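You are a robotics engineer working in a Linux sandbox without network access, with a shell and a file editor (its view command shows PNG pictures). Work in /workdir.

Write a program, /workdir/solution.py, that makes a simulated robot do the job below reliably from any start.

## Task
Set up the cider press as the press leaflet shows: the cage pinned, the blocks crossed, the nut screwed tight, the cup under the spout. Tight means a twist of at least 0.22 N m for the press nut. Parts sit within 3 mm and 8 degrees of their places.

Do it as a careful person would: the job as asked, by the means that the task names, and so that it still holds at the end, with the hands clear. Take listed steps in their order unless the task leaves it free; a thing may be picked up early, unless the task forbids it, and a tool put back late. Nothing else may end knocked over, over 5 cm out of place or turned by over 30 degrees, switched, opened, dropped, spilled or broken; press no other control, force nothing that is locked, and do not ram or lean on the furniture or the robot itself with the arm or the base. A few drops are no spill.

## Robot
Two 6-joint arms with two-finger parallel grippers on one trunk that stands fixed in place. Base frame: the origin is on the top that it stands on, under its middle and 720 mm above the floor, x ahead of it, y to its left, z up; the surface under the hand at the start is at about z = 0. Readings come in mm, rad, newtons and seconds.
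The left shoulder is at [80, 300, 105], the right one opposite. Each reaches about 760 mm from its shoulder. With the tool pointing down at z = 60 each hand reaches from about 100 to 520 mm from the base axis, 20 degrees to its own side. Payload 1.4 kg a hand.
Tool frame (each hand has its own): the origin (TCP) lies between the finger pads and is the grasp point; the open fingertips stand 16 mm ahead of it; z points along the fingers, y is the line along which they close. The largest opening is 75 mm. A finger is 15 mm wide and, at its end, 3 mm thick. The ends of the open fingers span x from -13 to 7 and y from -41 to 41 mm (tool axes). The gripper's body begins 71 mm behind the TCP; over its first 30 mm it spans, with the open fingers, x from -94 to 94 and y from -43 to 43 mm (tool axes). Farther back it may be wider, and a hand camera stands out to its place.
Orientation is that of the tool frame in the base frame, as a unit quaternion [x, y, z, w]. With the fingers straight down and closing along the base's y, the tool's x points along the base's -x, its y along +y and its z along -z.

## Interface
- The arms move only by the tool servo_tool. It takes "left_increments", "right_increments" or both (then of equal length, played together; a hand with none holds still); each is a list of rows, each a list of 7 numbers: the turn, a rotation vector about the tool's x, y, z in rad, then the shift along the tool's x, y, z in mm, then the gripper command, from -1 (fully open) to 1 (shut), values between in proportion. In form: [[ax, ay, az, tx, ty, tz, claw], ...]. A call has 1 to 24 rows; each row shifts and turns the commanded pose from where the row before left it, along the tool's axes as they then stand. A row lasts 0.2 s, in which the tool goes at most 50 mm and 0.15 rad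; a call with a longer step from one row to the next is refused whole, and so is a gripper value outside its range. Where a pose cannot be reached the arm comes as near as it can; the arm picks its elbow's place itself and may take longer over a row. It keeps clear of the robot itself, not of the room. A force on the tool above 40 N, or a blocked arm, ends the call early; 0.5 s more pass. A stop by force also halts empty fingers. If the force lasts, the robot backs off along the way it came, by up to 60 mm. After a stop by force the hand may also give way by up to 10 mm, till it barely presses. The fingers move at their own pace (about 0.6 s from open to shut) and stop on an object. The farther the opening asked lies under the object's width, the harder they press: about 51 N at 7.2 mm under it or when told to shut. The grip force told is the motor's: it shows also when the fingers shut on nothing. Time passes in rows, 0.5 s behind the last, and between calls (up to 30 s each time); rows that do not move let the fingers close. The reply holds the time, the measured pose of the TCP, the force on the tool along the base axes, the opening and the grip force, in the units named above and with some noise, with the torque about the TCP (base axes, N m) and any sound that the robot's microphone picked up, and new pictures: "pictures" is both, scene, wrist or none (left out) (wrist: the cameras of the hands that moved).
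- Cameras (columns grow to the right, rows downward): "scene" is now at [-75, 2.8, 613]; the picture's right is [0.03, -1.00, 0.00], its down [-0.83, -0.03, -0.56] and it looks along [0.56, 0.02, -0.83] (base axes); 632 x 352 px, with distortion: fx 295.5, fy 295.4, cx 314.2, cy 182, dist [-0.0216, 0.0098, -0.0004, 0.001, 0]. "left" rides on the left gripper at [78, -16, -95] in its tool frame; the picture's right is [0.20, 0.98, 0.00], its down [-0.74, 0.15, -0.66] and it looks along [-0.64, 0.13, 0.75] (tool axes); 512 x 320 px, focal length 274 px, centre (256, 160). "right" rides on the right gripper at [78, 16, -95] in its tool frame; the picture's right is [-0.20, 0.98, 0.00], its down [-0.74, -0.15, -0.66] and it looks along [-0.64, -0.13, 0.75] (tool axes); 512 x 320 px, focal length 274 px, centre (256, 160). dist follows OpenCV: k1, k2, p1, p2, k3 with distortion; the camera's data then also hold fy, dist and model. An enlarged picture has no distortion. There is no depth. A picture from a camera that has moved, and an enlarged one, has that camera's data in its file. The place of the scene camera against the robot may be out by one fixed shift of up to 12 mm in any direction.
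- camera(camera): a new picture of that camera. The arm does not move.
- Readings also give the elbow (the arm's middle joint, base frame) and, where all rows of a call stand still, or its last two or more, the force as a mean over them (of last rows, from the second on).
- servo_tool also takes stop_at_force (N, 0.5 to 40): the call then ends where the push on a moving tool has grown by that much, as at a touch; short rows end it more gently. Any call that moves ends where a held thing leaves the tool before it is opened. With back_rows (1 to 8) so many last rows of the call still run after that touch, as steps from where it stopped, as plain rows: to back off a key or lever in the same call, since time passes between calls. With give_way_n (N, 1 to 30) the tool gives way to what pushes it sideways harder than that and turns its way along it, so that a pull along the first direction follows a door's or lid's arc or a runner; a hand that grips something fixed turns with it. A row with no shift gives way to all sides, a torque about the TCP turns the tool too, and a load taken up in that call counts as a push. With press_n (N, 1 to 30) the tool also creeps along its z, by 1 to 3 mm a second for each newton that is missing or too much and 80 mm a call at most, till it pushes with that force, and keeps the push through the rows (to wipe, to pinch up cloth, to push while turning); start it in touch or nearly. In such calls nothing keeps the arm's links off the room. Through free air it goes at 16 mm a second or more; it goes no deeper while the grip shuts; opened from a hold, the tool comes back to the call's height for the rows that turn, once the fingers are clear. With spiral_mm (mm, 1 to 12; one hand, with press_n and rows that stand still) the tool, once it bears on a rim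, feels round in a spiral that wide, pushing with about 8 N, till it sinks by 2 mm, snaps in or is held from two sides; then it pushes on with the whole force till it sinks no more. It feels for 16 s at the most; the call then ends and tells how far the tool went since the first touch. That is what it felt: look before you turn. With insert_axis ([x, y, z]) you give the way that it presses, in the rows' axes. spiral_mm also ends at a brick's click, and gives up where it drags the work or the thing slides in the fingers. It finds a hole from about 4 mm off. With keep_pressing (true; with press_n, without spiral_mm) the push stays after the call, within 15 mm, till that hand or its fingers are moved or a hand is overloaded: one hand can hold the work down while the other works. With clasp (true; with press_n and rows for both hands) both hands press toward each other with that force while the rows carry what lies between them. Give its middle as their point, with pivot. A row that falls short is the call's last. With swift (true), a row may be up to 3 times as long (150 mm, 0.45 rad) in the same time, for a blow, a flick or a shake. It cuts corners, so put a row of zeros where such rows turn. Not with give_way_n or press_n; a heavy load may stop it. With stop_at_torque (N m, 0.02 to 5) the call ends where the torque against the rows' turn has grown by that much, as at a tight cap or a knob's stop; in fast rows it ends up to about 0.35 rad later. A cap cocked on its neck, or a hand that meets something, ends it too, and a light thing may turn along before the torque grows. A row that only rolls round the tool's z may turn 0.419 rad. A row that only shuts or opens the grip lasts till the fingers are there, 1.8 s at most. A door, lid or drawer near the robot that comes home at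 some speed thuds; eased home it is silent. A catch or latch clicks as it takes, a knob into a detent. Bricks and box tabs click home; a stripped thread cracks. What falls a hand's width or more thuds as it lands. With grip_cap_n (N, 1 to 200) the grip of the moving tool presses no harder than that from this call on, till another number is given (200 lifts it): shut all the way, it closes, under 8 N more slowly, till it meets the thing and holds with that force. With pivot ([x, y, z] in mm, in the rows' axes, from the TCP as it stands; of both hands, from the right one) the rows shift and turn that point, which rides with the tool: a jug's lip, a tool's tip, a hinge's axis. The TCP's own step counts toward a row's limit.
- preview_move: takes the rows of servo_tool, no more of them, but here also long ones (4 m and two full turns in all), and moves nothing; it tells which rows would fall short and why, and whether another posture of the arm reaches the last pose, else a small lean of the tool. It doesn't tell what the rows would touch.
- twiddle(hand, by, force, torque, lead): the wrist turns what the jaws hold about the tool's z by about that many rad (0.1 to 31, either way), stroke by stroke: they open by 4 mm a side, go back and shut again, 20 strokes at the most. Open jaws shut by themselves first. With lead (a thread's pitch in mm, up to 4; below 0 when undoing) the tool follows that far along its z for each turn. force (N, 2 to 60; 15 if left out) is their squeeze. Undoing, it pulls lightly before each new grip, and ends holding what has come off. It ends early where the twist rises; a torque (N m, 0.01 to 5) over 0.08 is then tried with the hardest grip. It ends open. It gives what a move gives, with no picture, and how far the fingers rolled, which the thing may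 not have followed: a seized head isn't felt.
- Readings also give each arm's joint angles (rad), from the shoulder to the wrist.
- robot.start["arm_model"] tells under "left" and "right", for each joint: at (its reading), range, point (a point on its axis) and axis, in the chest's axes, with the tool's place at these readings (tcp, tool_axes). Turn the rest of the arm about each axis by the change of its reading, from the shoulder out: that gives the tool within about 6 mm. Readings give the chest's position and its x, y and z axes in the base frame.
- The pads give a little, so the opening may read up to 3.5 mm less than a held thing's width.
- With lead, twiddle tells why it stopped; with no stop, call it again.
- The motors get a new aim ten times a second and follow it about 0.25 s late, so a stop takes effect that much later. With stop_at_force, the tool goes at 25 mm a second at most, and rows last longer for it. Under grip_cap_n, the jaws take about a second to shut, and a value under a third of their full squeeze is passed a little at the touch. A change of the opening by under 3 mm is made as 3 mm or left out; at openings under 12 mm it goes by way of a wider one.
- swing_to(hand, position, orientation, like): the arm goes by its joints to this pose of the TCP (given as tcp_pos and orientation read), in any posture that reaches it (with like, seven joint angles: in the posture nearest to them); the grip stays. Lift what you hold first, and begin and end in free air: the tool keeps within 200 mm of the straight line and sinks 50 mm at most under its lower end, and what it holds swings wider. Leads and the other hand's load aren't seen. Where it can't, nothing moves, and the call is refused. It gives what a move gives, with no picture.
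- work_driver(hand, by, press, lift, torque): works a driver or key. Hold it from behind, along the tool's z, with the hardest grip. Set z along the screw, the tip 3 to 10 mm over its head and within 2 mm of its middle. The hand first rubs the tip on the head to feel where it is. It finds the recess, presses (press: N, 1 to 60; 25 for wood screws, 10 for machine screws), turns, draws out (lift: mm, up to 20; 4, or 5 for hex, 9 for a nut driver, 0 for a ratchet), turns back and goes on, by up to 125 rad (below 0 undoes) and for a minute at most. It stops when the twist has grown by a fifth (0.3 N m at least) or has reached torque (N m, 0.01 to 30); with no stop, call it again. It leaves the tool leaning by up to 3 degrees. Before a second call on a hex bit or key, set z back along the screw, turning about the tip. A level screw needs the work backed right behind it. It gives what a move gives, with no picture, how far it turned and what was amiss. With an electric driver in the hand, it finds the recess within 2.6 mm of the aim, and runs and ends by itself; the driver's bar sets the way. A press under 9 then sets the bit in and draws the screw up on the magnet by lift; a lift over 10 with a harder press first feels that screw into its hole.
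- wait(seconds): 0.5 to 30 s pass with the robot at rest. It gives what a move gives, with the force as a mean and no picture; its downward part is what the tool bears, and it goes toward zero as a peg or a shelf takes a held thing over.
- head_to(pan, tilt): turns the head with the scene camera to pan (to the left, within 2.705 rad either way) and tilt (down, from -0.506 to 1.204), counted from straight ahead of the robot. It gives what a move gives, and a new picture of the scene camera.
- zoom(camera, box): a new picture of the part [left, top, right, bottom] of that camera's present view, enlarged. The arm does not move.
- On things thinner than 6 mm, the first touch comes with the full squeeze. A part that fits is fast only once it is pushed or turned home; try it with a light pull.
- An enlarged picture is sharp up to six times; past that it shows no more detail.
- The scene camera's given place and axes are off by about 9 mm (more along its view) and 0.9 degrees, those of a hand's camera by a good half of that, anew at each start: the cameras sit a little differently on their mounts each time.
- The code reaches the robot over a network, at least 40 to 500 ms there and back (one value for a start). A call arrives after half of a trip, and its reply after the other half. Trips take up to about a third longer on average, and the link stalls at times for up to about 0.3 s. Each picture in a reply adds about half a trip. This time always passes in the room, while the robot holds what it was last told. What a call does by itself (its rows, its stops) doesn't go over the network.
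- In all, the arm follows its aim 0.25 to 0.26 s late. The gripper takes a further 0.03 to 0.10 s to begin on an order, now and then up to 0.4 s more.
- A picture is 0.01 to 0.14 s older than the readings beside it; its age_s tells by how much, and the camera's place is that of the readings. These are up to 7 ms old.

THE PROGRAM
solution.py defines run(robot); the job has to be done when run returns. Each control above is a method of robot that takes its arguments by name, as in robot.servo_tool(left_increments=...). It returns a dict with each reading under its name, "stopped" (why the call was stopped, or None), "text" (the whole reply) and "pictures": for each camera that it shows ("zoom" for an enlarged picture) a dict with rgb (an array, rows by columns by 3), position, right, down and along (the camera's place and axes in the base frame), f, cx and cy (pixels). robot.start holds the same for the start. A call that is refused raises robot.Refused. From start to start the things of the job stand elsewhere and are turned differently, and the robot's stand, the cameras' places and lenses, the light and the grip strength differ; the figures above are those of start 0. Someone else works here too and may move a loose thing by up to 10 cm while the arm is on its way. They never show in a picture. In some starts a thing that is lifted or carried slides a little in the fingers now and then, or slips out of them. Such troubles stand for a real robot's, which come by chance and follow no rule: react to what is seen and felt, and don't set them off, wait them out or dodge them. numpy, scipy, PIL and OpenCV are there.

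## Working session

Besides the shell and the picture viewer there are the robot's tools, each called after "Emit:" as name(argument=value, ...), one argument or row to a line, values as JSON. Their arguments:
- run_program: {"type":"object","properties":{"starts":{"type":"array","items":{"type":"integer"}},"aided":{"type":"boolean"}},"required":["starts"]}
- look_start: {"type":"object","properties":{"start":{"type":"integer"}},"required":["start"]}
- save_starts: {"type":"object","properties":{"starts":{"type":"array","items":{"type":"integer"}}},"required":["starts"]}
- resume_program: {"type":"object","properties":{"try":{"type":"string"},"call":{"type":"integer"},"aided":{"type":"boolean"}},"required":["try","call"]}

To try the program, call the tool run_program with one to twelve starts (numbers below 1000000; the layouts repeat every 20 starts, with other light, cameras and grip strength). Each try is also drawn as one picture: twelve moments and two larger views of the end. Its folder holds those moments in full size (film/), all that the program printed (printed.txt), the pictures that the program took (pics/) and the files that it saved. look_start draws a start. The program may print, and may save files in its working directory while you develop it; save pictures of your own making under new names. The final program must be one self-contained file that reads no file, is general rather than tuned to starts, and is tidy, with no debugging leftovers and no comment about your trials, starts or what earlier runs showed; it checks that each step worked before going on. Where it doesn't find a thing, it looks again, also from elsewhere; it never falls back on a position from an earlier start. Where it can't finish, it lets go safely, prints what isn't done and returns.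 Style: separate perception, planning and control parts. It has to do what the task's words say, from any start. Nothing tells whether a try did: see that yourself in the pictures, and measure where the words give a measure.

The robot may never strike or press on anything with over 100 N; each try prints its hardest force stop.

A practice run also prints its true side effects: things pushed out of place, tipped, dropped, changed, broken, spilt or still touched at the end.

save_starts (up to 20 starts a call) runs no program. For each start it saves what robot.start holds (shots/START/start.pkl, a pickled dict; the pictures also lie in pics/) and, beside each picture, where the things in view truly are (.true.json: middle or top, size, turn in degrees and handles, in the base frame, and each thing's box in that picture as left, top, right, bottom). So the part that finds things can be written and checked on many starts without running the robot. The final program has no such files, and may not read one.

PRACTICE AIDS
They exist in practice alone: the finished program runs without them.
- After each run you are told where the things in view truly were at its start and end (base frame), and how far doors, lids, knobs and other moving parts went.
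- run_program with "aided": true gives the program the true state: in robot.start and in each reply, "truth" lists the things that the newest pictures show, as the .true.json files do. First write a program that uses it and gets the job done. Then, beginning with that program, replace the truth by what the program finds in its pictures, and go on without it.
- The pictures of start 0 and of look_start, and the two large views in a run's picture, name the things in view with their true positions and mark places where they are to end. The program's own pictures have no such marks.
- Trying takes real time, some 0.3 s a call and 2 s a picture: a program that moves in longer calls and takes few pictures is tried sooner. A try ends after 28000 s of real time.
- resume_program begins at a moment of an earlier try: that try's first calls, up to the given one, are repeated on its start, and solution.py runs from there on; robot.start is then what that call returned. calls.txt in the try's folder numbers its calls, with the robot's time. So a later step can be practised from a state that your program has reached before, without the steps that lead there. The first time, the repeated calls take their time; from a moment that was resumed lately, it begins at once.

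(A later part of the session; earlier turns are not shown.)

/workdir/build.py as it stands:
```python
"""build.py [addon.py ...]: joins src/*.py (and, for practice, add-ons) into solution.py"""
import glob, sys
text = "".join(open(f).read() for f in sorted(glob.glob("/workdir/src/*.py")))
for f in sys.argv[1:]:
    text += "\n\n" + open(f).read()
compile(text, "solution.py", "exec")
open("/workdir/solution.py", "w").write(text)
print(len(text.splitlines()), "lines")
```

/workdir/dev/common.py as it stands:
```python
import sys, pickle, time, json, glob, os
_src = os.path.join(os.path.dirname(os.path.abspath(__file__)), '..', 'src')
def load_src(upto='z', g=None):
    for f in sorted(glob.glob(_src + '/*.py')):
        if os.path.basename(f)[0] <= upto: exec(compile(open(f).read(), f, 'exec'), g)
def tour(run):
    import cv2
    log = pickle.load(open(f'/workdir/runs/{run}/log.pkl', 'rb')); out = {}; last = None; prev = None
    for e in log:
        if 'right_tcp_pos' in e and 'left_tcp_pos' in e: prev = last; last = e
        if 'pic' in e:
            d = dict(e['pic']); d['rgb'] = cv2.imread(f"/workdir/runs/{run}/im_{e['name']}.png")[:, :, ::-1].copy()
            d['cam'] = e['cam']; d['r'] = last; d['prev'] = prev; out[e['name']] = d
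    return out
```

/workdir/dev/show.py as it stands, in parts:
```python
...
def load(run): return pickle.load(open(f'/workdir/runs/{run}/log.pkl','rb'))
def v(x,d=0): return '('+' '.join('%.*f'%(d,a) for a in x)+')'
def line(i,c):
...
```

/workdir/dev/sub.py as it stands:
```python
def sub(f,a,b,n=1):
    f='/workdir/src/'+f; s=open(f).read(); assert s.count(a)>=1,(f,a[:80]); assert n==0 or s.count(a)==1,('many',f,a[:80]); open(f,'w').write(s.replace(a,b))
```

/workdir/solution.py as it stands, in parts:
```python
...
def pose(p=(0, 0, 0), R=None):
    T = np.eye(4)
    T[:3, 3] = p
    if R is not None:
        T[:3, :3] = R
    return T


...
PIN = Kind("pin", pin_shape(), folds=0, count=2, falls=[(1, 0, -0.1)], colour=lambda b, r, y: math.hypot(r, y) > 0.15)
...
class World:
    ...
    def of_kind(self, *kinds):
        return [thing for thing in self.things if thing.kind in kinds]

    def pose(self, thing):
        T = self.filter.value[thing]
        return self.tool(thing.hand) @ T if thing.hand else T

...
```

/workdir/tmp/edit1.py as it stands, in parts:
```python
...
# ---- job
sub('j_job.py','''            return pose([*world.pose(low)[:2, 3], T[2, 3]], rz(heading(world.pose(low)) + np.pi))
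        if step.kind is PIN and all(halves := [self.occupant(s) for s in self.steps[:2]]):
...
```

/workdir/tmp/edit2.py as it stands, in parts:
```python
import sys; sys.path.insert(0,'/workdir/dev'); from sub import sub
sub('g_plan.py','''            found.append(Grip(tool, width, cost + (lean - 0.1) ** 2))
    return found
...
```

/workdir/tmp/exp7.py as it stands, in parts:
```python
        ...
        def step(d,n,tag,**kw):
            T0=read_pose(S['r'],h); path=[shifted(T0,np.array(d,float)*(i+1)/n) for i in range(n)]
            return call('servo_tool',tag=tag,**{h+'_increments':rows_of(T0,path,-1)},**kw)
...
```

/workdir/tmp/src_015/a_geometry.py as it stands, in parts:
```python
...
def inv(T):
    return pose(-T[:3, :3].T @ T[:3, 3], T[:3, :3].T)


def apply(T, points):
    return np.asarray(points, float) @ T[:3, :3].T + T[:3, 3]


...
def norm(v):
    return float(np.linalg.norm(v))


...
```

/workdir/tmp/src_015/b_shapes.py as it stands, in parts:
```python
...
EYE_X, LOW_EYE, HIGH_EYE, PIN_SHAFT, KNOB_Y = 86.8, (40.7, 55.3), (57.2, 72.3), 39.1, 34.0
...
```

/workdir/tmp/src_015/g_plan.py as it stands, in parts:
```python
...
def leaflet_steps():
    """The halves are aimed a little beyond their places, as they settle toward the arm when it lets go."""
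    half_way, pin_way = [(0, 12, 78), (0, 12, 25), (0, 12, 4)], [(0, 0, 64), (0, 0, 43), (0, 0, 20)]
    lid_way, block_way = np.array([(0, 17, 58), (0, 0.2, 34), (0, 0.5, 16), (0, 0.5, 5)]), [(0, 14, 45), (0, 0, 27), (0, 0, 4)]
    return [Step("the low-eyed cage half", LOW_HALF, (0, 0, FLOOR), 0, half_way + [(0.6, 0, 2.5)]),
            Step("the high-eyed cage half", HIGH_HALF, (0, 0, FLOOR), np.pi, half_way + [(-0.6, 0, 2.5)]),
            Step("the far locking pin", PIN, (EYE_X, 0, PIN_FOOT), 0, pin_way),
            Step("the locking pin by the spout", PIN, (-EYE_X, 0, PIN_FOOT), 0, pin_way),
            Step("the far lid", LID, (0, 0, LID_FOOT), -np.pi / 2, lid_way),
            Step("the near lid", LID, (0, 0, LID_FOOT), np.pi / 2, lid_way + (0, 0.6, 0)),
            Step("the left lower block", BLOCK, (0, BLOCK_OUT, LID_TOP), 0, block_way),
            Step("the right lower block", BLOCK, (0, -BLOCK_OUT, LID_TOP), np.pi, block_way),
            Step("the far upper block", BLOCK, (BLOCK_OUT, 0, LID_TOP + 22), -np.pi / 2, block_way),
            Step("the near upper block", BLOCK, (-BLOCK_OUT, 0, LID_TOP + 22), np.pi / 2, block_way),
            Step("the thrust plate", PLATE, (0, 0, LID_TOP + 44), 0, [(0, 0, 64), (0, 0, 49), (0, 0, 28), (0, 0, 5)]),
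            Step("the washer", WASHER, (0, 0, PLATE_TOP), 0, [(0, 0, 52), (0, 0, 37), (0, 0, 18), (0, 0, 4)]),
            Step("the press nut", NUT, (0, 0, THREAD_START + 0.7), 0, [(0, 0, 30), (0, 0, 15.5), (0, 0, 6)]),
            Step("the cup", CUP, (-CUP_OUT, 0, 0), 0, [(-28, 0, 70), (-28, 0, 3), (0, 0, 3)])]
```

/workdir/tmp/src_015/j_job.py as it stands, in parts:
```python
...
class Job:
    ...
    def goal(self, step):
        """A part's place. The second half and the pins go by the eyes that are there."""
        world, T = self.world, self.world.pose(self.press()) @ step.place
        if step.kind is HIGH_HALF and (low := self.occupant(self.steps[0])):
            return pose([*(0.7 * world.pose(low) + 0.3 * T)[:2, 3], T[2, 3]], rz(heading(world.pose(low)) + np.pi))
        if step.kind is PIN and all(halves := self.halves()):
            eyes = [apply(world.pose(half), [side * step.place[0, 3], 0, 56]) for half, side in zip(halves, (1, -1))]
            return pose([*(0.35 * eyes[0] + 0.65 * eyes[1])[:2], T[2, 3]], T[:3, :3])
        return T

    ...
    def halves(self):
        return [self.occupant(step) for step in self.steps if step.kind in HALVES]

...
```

```bash
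cd /workdir && sed -n 196,246p src/b_shapes.py | cut -c1-170; cd dev; export OMP_NUM_THREADS=1; cat > eyes.py <<'EOF'
"""eyes.py RUNS: estimated eyes and pins against their nominal places, at reviews"""
from show import *
steps=leaflet_steps()
for run in sys.argv[1:]:
    LOG,EV=load(run); ops=[e for e in EV if e['tag']=='op']; out=[]
    def state(call):
        e=[e for e in ops if e['call']<=call][-1]; P=[x[1] for x in e['after'] if x[0]=='press'][0]; o=[]
        def near(s): return min((inv(P)@x[1] for x in e['after'] if x[0]==s.kind.name),key=lambda T:norm((T-s.place)[:3,3]))
        for side in (1,-1):
            o.append(''.join(v((apply(near(steps[k]),[side*sg*EYE_X,0,56])-[side*EYE_X,0,0])[:2],1) for k,sg in ((0,1),(1,-1))))
            d=(near(steps[2+(side<0)])[:3,3]-[side*EYE_X,0,0])[:2]
            if norm(d)<9: o.append('p'+v(d,1))
        return ' '.join(o)
    for lab in ('the far locking pin','the far lid','the thrust plate'):
        c=[e['call'] for e in EV if e['tag']=='>do' and e['label']==lab]
        if c: print(run[9:].ljust(3) if lab=='the far locking pin' else '   ',state(c[0]))
EOF
python3 eyes.py $(ls ../runs | grep -E '^015_') | sed 's/-0\.0/0.0/g'
```

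```text
             (0, FLOOR, 0)], look=RED, arc=(-3.017, 3.017), steps=40)
    s.cylinder(98, 0, 50, r1=99)
    for a in np.radians(np.arange(-150, 151, 30)):
        s.solid([[r * math.cos(a + b), r * math.sin(a + b), z]
                 for b in (-0.25, 0.25) for r in (99.5, 101) for z in (50, 60.5)], slack=2)
    s.lathe([(90, FLOOR, 0), (63.2, FLOOR, 0.7), (63.2, 104, 1), (59.1, POMACE, 0.5), (0, POMACE, 0)], steps=40)
    s.cylinder(63.2, FLOOR, 104)
    s.cylinder(63.2, 104, POMACE, r1=59.1)
    s.lathe([(0, POMACE, 0), (5.6, POMACE, 0), (5.6, 203, 0), (3.85, SPINDLE_TOP, 1), (0, SPINDLE_TOP, 0)], steps=24)
    s.cylinder(5.6, POMACE, 203, slack=1)
    s.cylinder(5.6, 203, SPINDLE_TOP, r1=3.85, slack=2)
    return spout_shape(s)


def eyes_shape(s, eye_foot, eye_top):
    for side in (1, -1):
        s.lathe([(0, eye_foot, 0), (8.14, eye_foot, 1), (8.14, eye_top, 1), (5.05, eye_top, 0.5), (4, eye_top - 1.5, 0)],
                at=(side * EYE_X, 0), look=DARK, steps=20)
        s.cylinder(8.14, eye_foot, eye_top, (side * EYE_X, 0))
        s.solid([[side * x, y, z] for x, y in ((77, 4), (74, 21), (92, 7), (85, 3)) for z in (eye_foot, eye_top)])
    return s.finish()


def half_shape(eye_foot, eye_top):
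    """The cage's axis is the z axis, the staves stand at y > 0 and the eyes lie on the x axis."""
    s = Shape()
    for a in np.radians(np.arange(10, 180, 20)):
        s.box(65.25, 75.27, -9.84, 9.84, 0, 85, at=pose(R=rz(a)), weights=(0.3, 0.6, 1), bevel=0.3)
    angles = np.linspace(0.02, np.pi - 0.02, 19)
    rim = np.column_stack([np.cos(angles), np.sin(angles), 0 * angles])
    for foot, top in ((10, 23.5), (50, 63.6)):
        for a, b in zip(rim, rim[1:]):
            s.edge(76.7 * a + foot * UP, 76.7 * b + foot * UP, a + b, -UP, 1, DARK, True)
            s.edge(75.2 * a + top * UP, 75.2 * b + top * UP, a + b, 0.02 * UP - a - b, 1, DARK, True)
        for a in np.radians(np.arange(20, 170, 20)):
            s.solid([[r * math.cos(a + b), r * math.sin(a + b), z]
                     for b in (-0.175, 0.175) for r in (75.5, 77.2) for z in (foot, top)])
    return eyes_shape(s, eye_foot, eye_top)


def pin_shape():
    s = Shape()
    s.lathe([(0, 53.3, 0), (8.5, 53.3, 1), (8.5, 68.45, 1), (7, 70, 1), (0, 70, 0)], steps=20)
    s.lathe([(0, PIN_SHAFT, 0), (6.65, PIN_SHAFT, 1), (6.65, 53.3, 0), (0, 53.3, 0)], steps=20)
    s.lathe([(0, 0, 0), (2, 0, 0.7), (3.16, 2.5, 0), (3.16, PIN_SHAFT, 0), (0, PIN_SHAFT, 0)], steps=20)
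    s.cylinder(8.5, 53.3, 69.3)
    s.cylinder(6.65, PIN_SHAFT, 53.3)
    s.cylinder(3.16, 0, PIN_SHAFT, r1=3.2)
    return s.finish()


1   (0.1 -0.1)(-0.3 1.0) (0.1 -0.5)(-0.3 0.4)
    (0.0 0.2)(-0.4 0.9) p(0.1 -0.2) (0.0 -0.5)(-0.4 -0.4) p(-1.1 -0.1)
    (0.0 -0.2)(-0.2 0.7) p(-0.6 -0.1) (0.0 -0.5)(-0.2 -0.4) p(-1.0 -0.1)
2   (0.5 0.5)(1.2 0.3) (0.5 1.2)(1.2 0.9)
    (-0.8 0.3)(-0.4 1.6) p(0.7 0.3) (-0.8 3.0)(-0.4 2.6) p(-0.6 2.7)
    (-0.7 0.3)(-0.4 1.5) p(-0.1 -0.3) (-0.6 2.9)(-0.4 2.7) p(-1.4 3.0)
28  (0.9 -0.9)(0.4 -0.6) (0.9 -0.3)(0.4 -1.0)
    (0.4 -0.2)(0.4 -0.5) p(0.3 -0.5) (0.4 -0.1)(0.4 -0.5) p(0.3 0.0)
    (0.6 -0.3)(0.7 -0.7) p(0.1 -0.8) (0.6 -0.3)(0.7 -0.5) p(0.4 -0.2)
3   (-0.8 -1.2)(0.1 -1.6) (-0.8 -0.1)(0.1 0.3)
    (-0.8 -1.2)(-0.4 -1.8) p(-1.1 -2.1) (-0.8 0.0)(-0.4 0.2) p(-1.4 0.7)
    (-0.5 -1.2)(-0.2 -1.9) p(-1.6 -1.7) (-0.5 -0.1)(-0.2 0.3) p(-1.3 0.7)
4   (1.2 0.2)(0.5 1.2) (1.2 -0.1)(0.5 0.5)
    (0.6 1.1)(0.7 1.7) p(1.0 0.8) (0.6 0.7)(0.7 0.7) p(0.4 1.3)
    (0.6 0.9)(0.7 1.2) p(0.7 0.7) (0.6 0.7)(0.7 0.9) p(0.3 1.4)
43  (0.2 0.7)(0.0 0.5) (0.2 0.4)(0.0 0.2)
    (0.0 0.5)(0.3 0.3) p(-1.0 0.3) (0.0 0.8)(0.3 1.0) p(0.2 1.2)
    (0.1 0.7)(0.5 0.2) p(-1.5 -0.3) (0.1 0.5)(0.5 0.8) p(0.2 0.9)
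56  (0.1 -0.3)(0.1 0.0) (0.1 0.4)(0.1 0.9)
    (-0.2 -0.1)(-0.2 0.6) p(0.4 0.3) (-0.2 0.6)(-0.2 0.9) p(-1.2 0.5)
    (-0.4 -0.4)(-0.2 0.2) p(0.1 0.6) (-0.4 0.8)(-0.2 1.0) p(-1.6 0.5)
63  (0.7 0.6)(-0.3 1.1) (0.7 0.0)(-0.3 0.8)
    (0.2 0.5)(-0.1 0.8) p(0.5 0.0) (0.2 0.4)(-0.1 0.7) p(-0.5 0.6)
    (0.2 0.6)(0.1 0.7) p(-0.2 -0.1) (0.2 0.5)(0.1 0.8) p(-0.3 0.8)
67  (0.0 -1.4)(0.4 -1.4) (0.0 0.3)(0.4 0.4)
    (-0.1 -2.1)(0.6 -2.3) p(-0.7 -1.7) (-0.1 0.5)(0.6 0.4) p(0.0 1.0)
    (0.1 -2.0)(0.8 -2.1) p(-0.6 -2.3) (0.1 0.4)(0.8 0.3) p(0.1 1.2)
68  (-0.1 0.1)(0.4 0.7) (-0.1 -0.1)(0.4 0.9)
    (-0.1 0.5)(-0.4 0.9) p(-1.4 0.5) (-0.1 -0.2)(-0.4 0.7) p(-1.7 -0.1)
    (0.1 0.2)(-0.1 0.8) p(-2.5 0.6) (0.1 -0.2)(-0.1 0.6) p(-1.6 0.2)
75  (1.2 -0.7)(1.6 -0.4) (1.2 -0.6)(1.6 0.3)
    (1.2 -0.4)(1.5 0.0) p(1.9 -0.2) (1.2 -0.2)(1.5 0.1) p(1.0 0.2)
    (1.3 -0.2)(1.6 -0.1) p(1.3 -0.3) (1.3 -0.3)(1.6 0.3) p(1.3 0.2)
79  (-0.3 -0.7)(0.7 0.0) (-0.3 0.4)(0.7 1.3)
    (-0.5 -0.9)(0.3 -0.3) p(0.2 -1.2) (-0.5 1.0)(0.4 1.4) p(-1.4 1.3)
    (-0.4 -0.8)(0.6 -0.6) p(-0.3 -1.5) (-0.4 0.8)(0.6 1.4) p(-1.1 1.2)
```

```bash
cd /workdir/dev; export OMP_NUM_THREADS=1; python3 show.py 015_start2 | cut -c1-260 | sed -n 1,12p; cat > /tmp/t5.py <<'EOF'
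import sys; sys.path.insert(0,'/workdir/dev')
from show import *
LOG,EV=load(sys.argv[1]); last={}
for i in range(int(sys.argv[2]),int(sys.argv[3])):
    n,kw,r=LOG[i]; ch=[]
    for t in r.get('truth',[]):
        if 'cage half' in t['name'] or ('pin' in t['name'] and t['centre'][2]>100 and t['centre'][1]<0):
            key=t['name'][:4]+str(t['centre'][0]>292 and 'pin' in t['name'])[0]; val=np.r_[t['centre'],t['yaw'],t['tilt']]
            if key not in last or abs(val-last[key]).max()>0: ch.append(key+v(val))
            last[key]=val
    tags=' '.join(e['tag'] for e in EV if e['call']==i and e['tag'][0] in '>!')
    if ch or tags or n=='servo_tool': print(line(i,LOG[i])[:75],' '.join(ch),tags)
EOF
```

```text
 0>begin  22>take cup right 0.4 36>lower  61>recover  72>take pin left 0.9 83>lower  97>recover  107>take nut right 2.2 119>lower  133>recover  144>make_room 
144>do low-eyed cage half 144>take low-eyed half left 2.5 via 152>lower  167>take low-eyed half right 0.6 180>lower 
215>do high-eyed cage half 215>take high-eyed half left 2.5 via 224>lower  240>take high-eyed half right 0.9 251>lower 
279>do far locking pin 279>take pin right 0.2 289>lower 
312>do locking pin by spout 312>look_again pin 312>look_for pin 321>take pin left 0.6 333>lower 
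363>do far lid 363>take lid right 1.7 374>lower 
407>do near lid 407>take lid right 1.2 416>lower 
449>do near lid 449>adjust near lid lid 449>take lid right 0.3 457>lower 
475>do left lower block 475>take block right 2.1 487>lower 
514>do right lower block 514>take block right 3.5 via 524>lower  537>take block right 1.4 546>lower 
578>do far upper block 578>take block right 1.4 588>lower 
615>do near upper block 615>take block right 3.3 via 625>lower  641>take block left 1.2 651!take fingers did not get to block 651>recover 
```

```bash
cd /workdir/dev; export OMP_NUM_THREADS=1; python3 /tmp/t5.py 015_start2 333 360 | cut -c1-200
```

```text
333 camera low-F(292 -120 93 -90 0) highF(293 -187 93 -89 0) lockT(379 -153 120 -133 1) >lower
334 t514 l n21 d171.1 (239.6 -85.3 226.7) F(5 -5 5) g15.4 lockF(226 -101 190 -101 28) 
335 t517 l n11 d66.4 (205.4 -135.4 223.0) F(1 -1 2) g15.4 lockF(200 -152 186 -123 10) 
336 camera lockF(200 -152 186 -123 9) 
338 t520 l n7 d3.8 (209.6 -133.4 222.2) F(1 -2 1) g15.4 lockF(203 -152 186 -123 6) 
339 t521 l n1 d1.5 (209.5 -133.8 222.8) F(1 -3 3) g15.4 lockF(203 -153 186 -123 6) 
342 t524 l n4 d2.2 (210.0 -134.8 221.1) F(3 -8 5) g15.4 lockF(204 -154 185 -123 5) 
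343 t526 l n7 d21.8 (208.6 -134.6 198.6) F(1 -2 2) g15.4 stop_at_f=18.0 lockF(204 -154 163 -123 5) 
346 t528 l n2 d1.0 (210.5 -133.4 197.8) F(2 -7 3) g15.4 lockF(204 -153 162 -123 4) 
347 t529 l n1 d1.3 (209.3 -135.1 198.0) F(0 -2 1) g15.4 lockF(204 -155 162 -123 4) 
348 t531 l n7 d22.0 (209.2 -136.5 182.9) F(0 2 -1) g15.4 stop_at_f=18.0 lockT(378 -153 120 -133 0) lockF(206 -156 148 -123 3) 
351 t534 l n3 d7.6 (210.1 -135.0 172.7) F(0 -3 0) g15.4 highF(292 -187 93 -90 0) lockF(206 -155 137 -123 3) 
352 t535 l n2 d2.7 (209.2 -133.9 176.5) F(-2 4 -4) g15.4 highF(292 -186 93 -90 0) lockT(378 -154 120 -134 0) lockF(205 -153 141 -123 3) 
354 zoom  >land
355 t538 l n7 d21.3 (207.6 -133.2 154.4) F(1 -2 1) g15.4 stop_at_f=18.0 low-F(292 -120 93 -91 0) lockT(378 -154 120 -134 1) lockF(205 -152 120 -123 2) 
357 zoom  >let_go
358 t540 l n1 d0.0 (207.0 -132.7 154.2) F(1 -2 0) g32.4 lockF(205 -153 120 -123 0) 
359 t543 l n11 d60.8 (200.2 -104.2 206.9) F(-2 -1 -0) g32.4  
```

```bash
cd /workdir && python3 - <<'EOF'
import sys; sys.path.insert(0,'/workdir/dev')
from sub import sub
sub('j_job.py', '''        """A part's place. The second half and the pins go by the eyes that are there."""''', '''        """A part's place. The second half goes by the first. A pin goes by the eyes; once in them it draws the cage along."""''')
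sub('j_job.py', '''        if step.kind is PIN and all(halves := self.halves()):
''', '''        if step.kind is PIN and all(halves := self.halves()) and all(norm((world.pose(p) - T)[:3, 3]) > 13 for p in world.of_kind(PIN)):
''')
sub('g_plan.py', '''[(0, 0, 64), (0, 0, 43), (0, 0, 20)]''', '''[(0, 0, 64), (0, 0, 43), (0, 0, 20), (0, 0, 5)]''')
EOF
sed -n '/^class Site/,/^class Planner/p' src/g_plan.py | cut -c1-170; awk '{ if (length($0)>135) c++ } END {print c, "lines >135"}' solution.py; awk '{ if (length($0)>m) m=length($0) } END {print m}' solution.py
```

```text
class Site:
    """Where a thing is taken up or put down.

    goal: gives its pose there, by the latest estimate; spins: the turns of that pose that do as well;
    way: the shifts by which it comes or goes, the farthest first; room: how much wider than it the fingers open;
    landmarks: the things that the goal goes by; ahead: solids that will be in the way by the time it is used.
    """

    def __init__(self, planner, thing, goal, way, room, turned=None, landmarks=(), ahead=()):
        self.thing, self.goal, self.way, self.room, self.landmarks = thing, goal, way, room, landmarks
        self.spins, self.planner = turned or spins(thing.kind), planner
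        self.poses = [goal() @ spin for spin in self.spins]
        self.obstacles = {hand: Solids.joined([planner.obstacles(hand, [thing]), *ahead]) for hand in SIDE}
        self.reach, self.best = functools.lru_cache(None)(self.reach), functools.lru_cache(None)(self.best)

    def reach(self, hand, grip):
        """The poses that the arm reaches with this grip, as (cost, index), the cheapest first."""
        found = []
        for index, T in enumerate(self.poses):
            tool, cost = T @ grip.tool, 0.0
            if -tool[2, 2] > LEAST_DIP:
                for spot in (shifted(tool, self.way[0]), shifted(tool, 24 * UP), tool):
                    cost = max(cost, self.planner.effort(hand, spot)) if cost < np.inf else cost
                found.append((cost + self.planner.reluctance(hand, tool) if cost < np.inf else cost, index))
        return sorted(f for f in found if f[0] < np.inf)

    def bound(self, hand, grip):
        return min(self.reach(hand, grip), default=[np.inf])[0]

    def clearance(self, hand, grip, T):
        tool, near, own = T @ grip.tool, near_pose(T, grip), self.thing.shape.solids.at(T)
        wide, least = grip.opening(self.room), 8.0
        checks = [(tool, wide, 0)] + [(shifted(tool, shift), round(grip.width), 0) for shift in self.way]
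        for spot, gap, wanted in checks + [(near, wide, 2)]:
            q = inverse(hand, spot)
            least = min(least, -9 if q is None else self.planner.clearance(hand, q, gap, self.obstacles[hand], most=14) - wanted)
            if least < -4:
                return least
        if least > 1.5 and self.planner.hover_pose(hand, near, wide, self.obstacles[hand]) is near:
            least = 1.5
        return min(least, *(gripper_solids(hand, wide).at(spot).gap_to(own, 8) + 1.5 for spot in (tool, near)))

    def opening(self, hand, grip, T):
        """How far the fingers can open here to let go."""
        for room in (PICK_ROOM, 11):
            fingers = gripper_solids(hand, grip.opening(room))
            if all(fingers.at(spot).gap_to(self.obstacles[hand], 4) > 2 for spot in (T @ grip.tool, near_pose(T, grip))):
                return grip.opening(room)
        return grip.opening(RELEASE_ROOM)

    def hidden(self, hand, grip, T):
        """The share of the thing that the arm hides from the head on the way here."""
        T = shifted(T, self.way[min(1, len(self.way) - 1)])
        arm = [arm_solids(hand, inverse(hand, T @ grip.tool)), gripper_solids(hand, round(grip.width)).at(T @ grip.tool)]
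        return Solids.joined(arm).hide(apply(T, self.thing.shape.skin[::4]), self.planner.world.head).mean()

    def best(self, hand, grip, least=None):
        """The cost and the index of the pose with which this grip does best here, with at least so much room."""
        best, least = (np.inf, None), least or self.planner.least_room
        for cost, index in self.reach(hand, grip):
            if cost >= best[0]:
                break
            room = self.clearance(hand, grip, self.poses[index])
            cost += 0.06 * max(5 - room, 0) ** 2 if room > least else np.inf
            if cost < best[0] and self.landmarks and self.thing.kind in (PLATE, WASHER, NUT, CUP):
                cost += 2 * max(self.hidden(hand, grip, self.poses[index]) - 0.5, 0)
            best = min(best, (cost, index), key=lambda b: b[0])
        return best


def cheapest(sites, choices, limit=np.inf, count=1):
    """The few (cost, hand, grip) that do best at all these sites."""
    bounds = []
    for hand, grip in choices:
        bound = grip.cost
        for site in sites:
            bound += site.bound(hand, grip) if bound < limit else 0
        bounds.append((bound, hand, grip))
    found = []
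    for bound, hand, grip in sorted(bounds, key=lambda b: b[0]):
        if bound >= (found[-1][0] if len(found) == count else limit):
            break
        cost = grip.cost
        for site in sites:
            cost += site.best(hand, grip)[0] if cost < limit else 0
        if cost < limit:
            found = sorted(found + [(cost, hand, grip)], key=lambda f: f[0])[:count]
    return found


class Transfer:
    """One hand takes a thing from a site; `spot` is where it puts it down to take it anew, if it has to."""

    def __init__(self, cost, hand, grip, pick, spot=None):
        self.cost, self.hand, self.grip, self.thing, self.spot = cost, hand, grip, pick.thing, spot
        self.spin, self.way = pick.spins[pick.best(hand, grip)[1]], pick.way


class Planner:
7 lines >135
278
```

```bash
cd /workdir && export OMP_NUM_THREADS=1 OPENBLAS_NUM_THREADS=1 && python3 build.py dev/rec.py && (cd dev; timeout 500 python3 fake.py 8 | cut -c1-300)
```

```text
3033 lines
The press is set up.
8 clock 960 calls 332 pics 317 cpu 39 vl vl vr vr low-:l4.6 via high:l2.5 via bloc:r3.5 via bloc:r3.5 via bloc:r3.2 vl stir r0.45 stir r0.45 r69 l60 r103 l60 r103 l60 r103 r43
```

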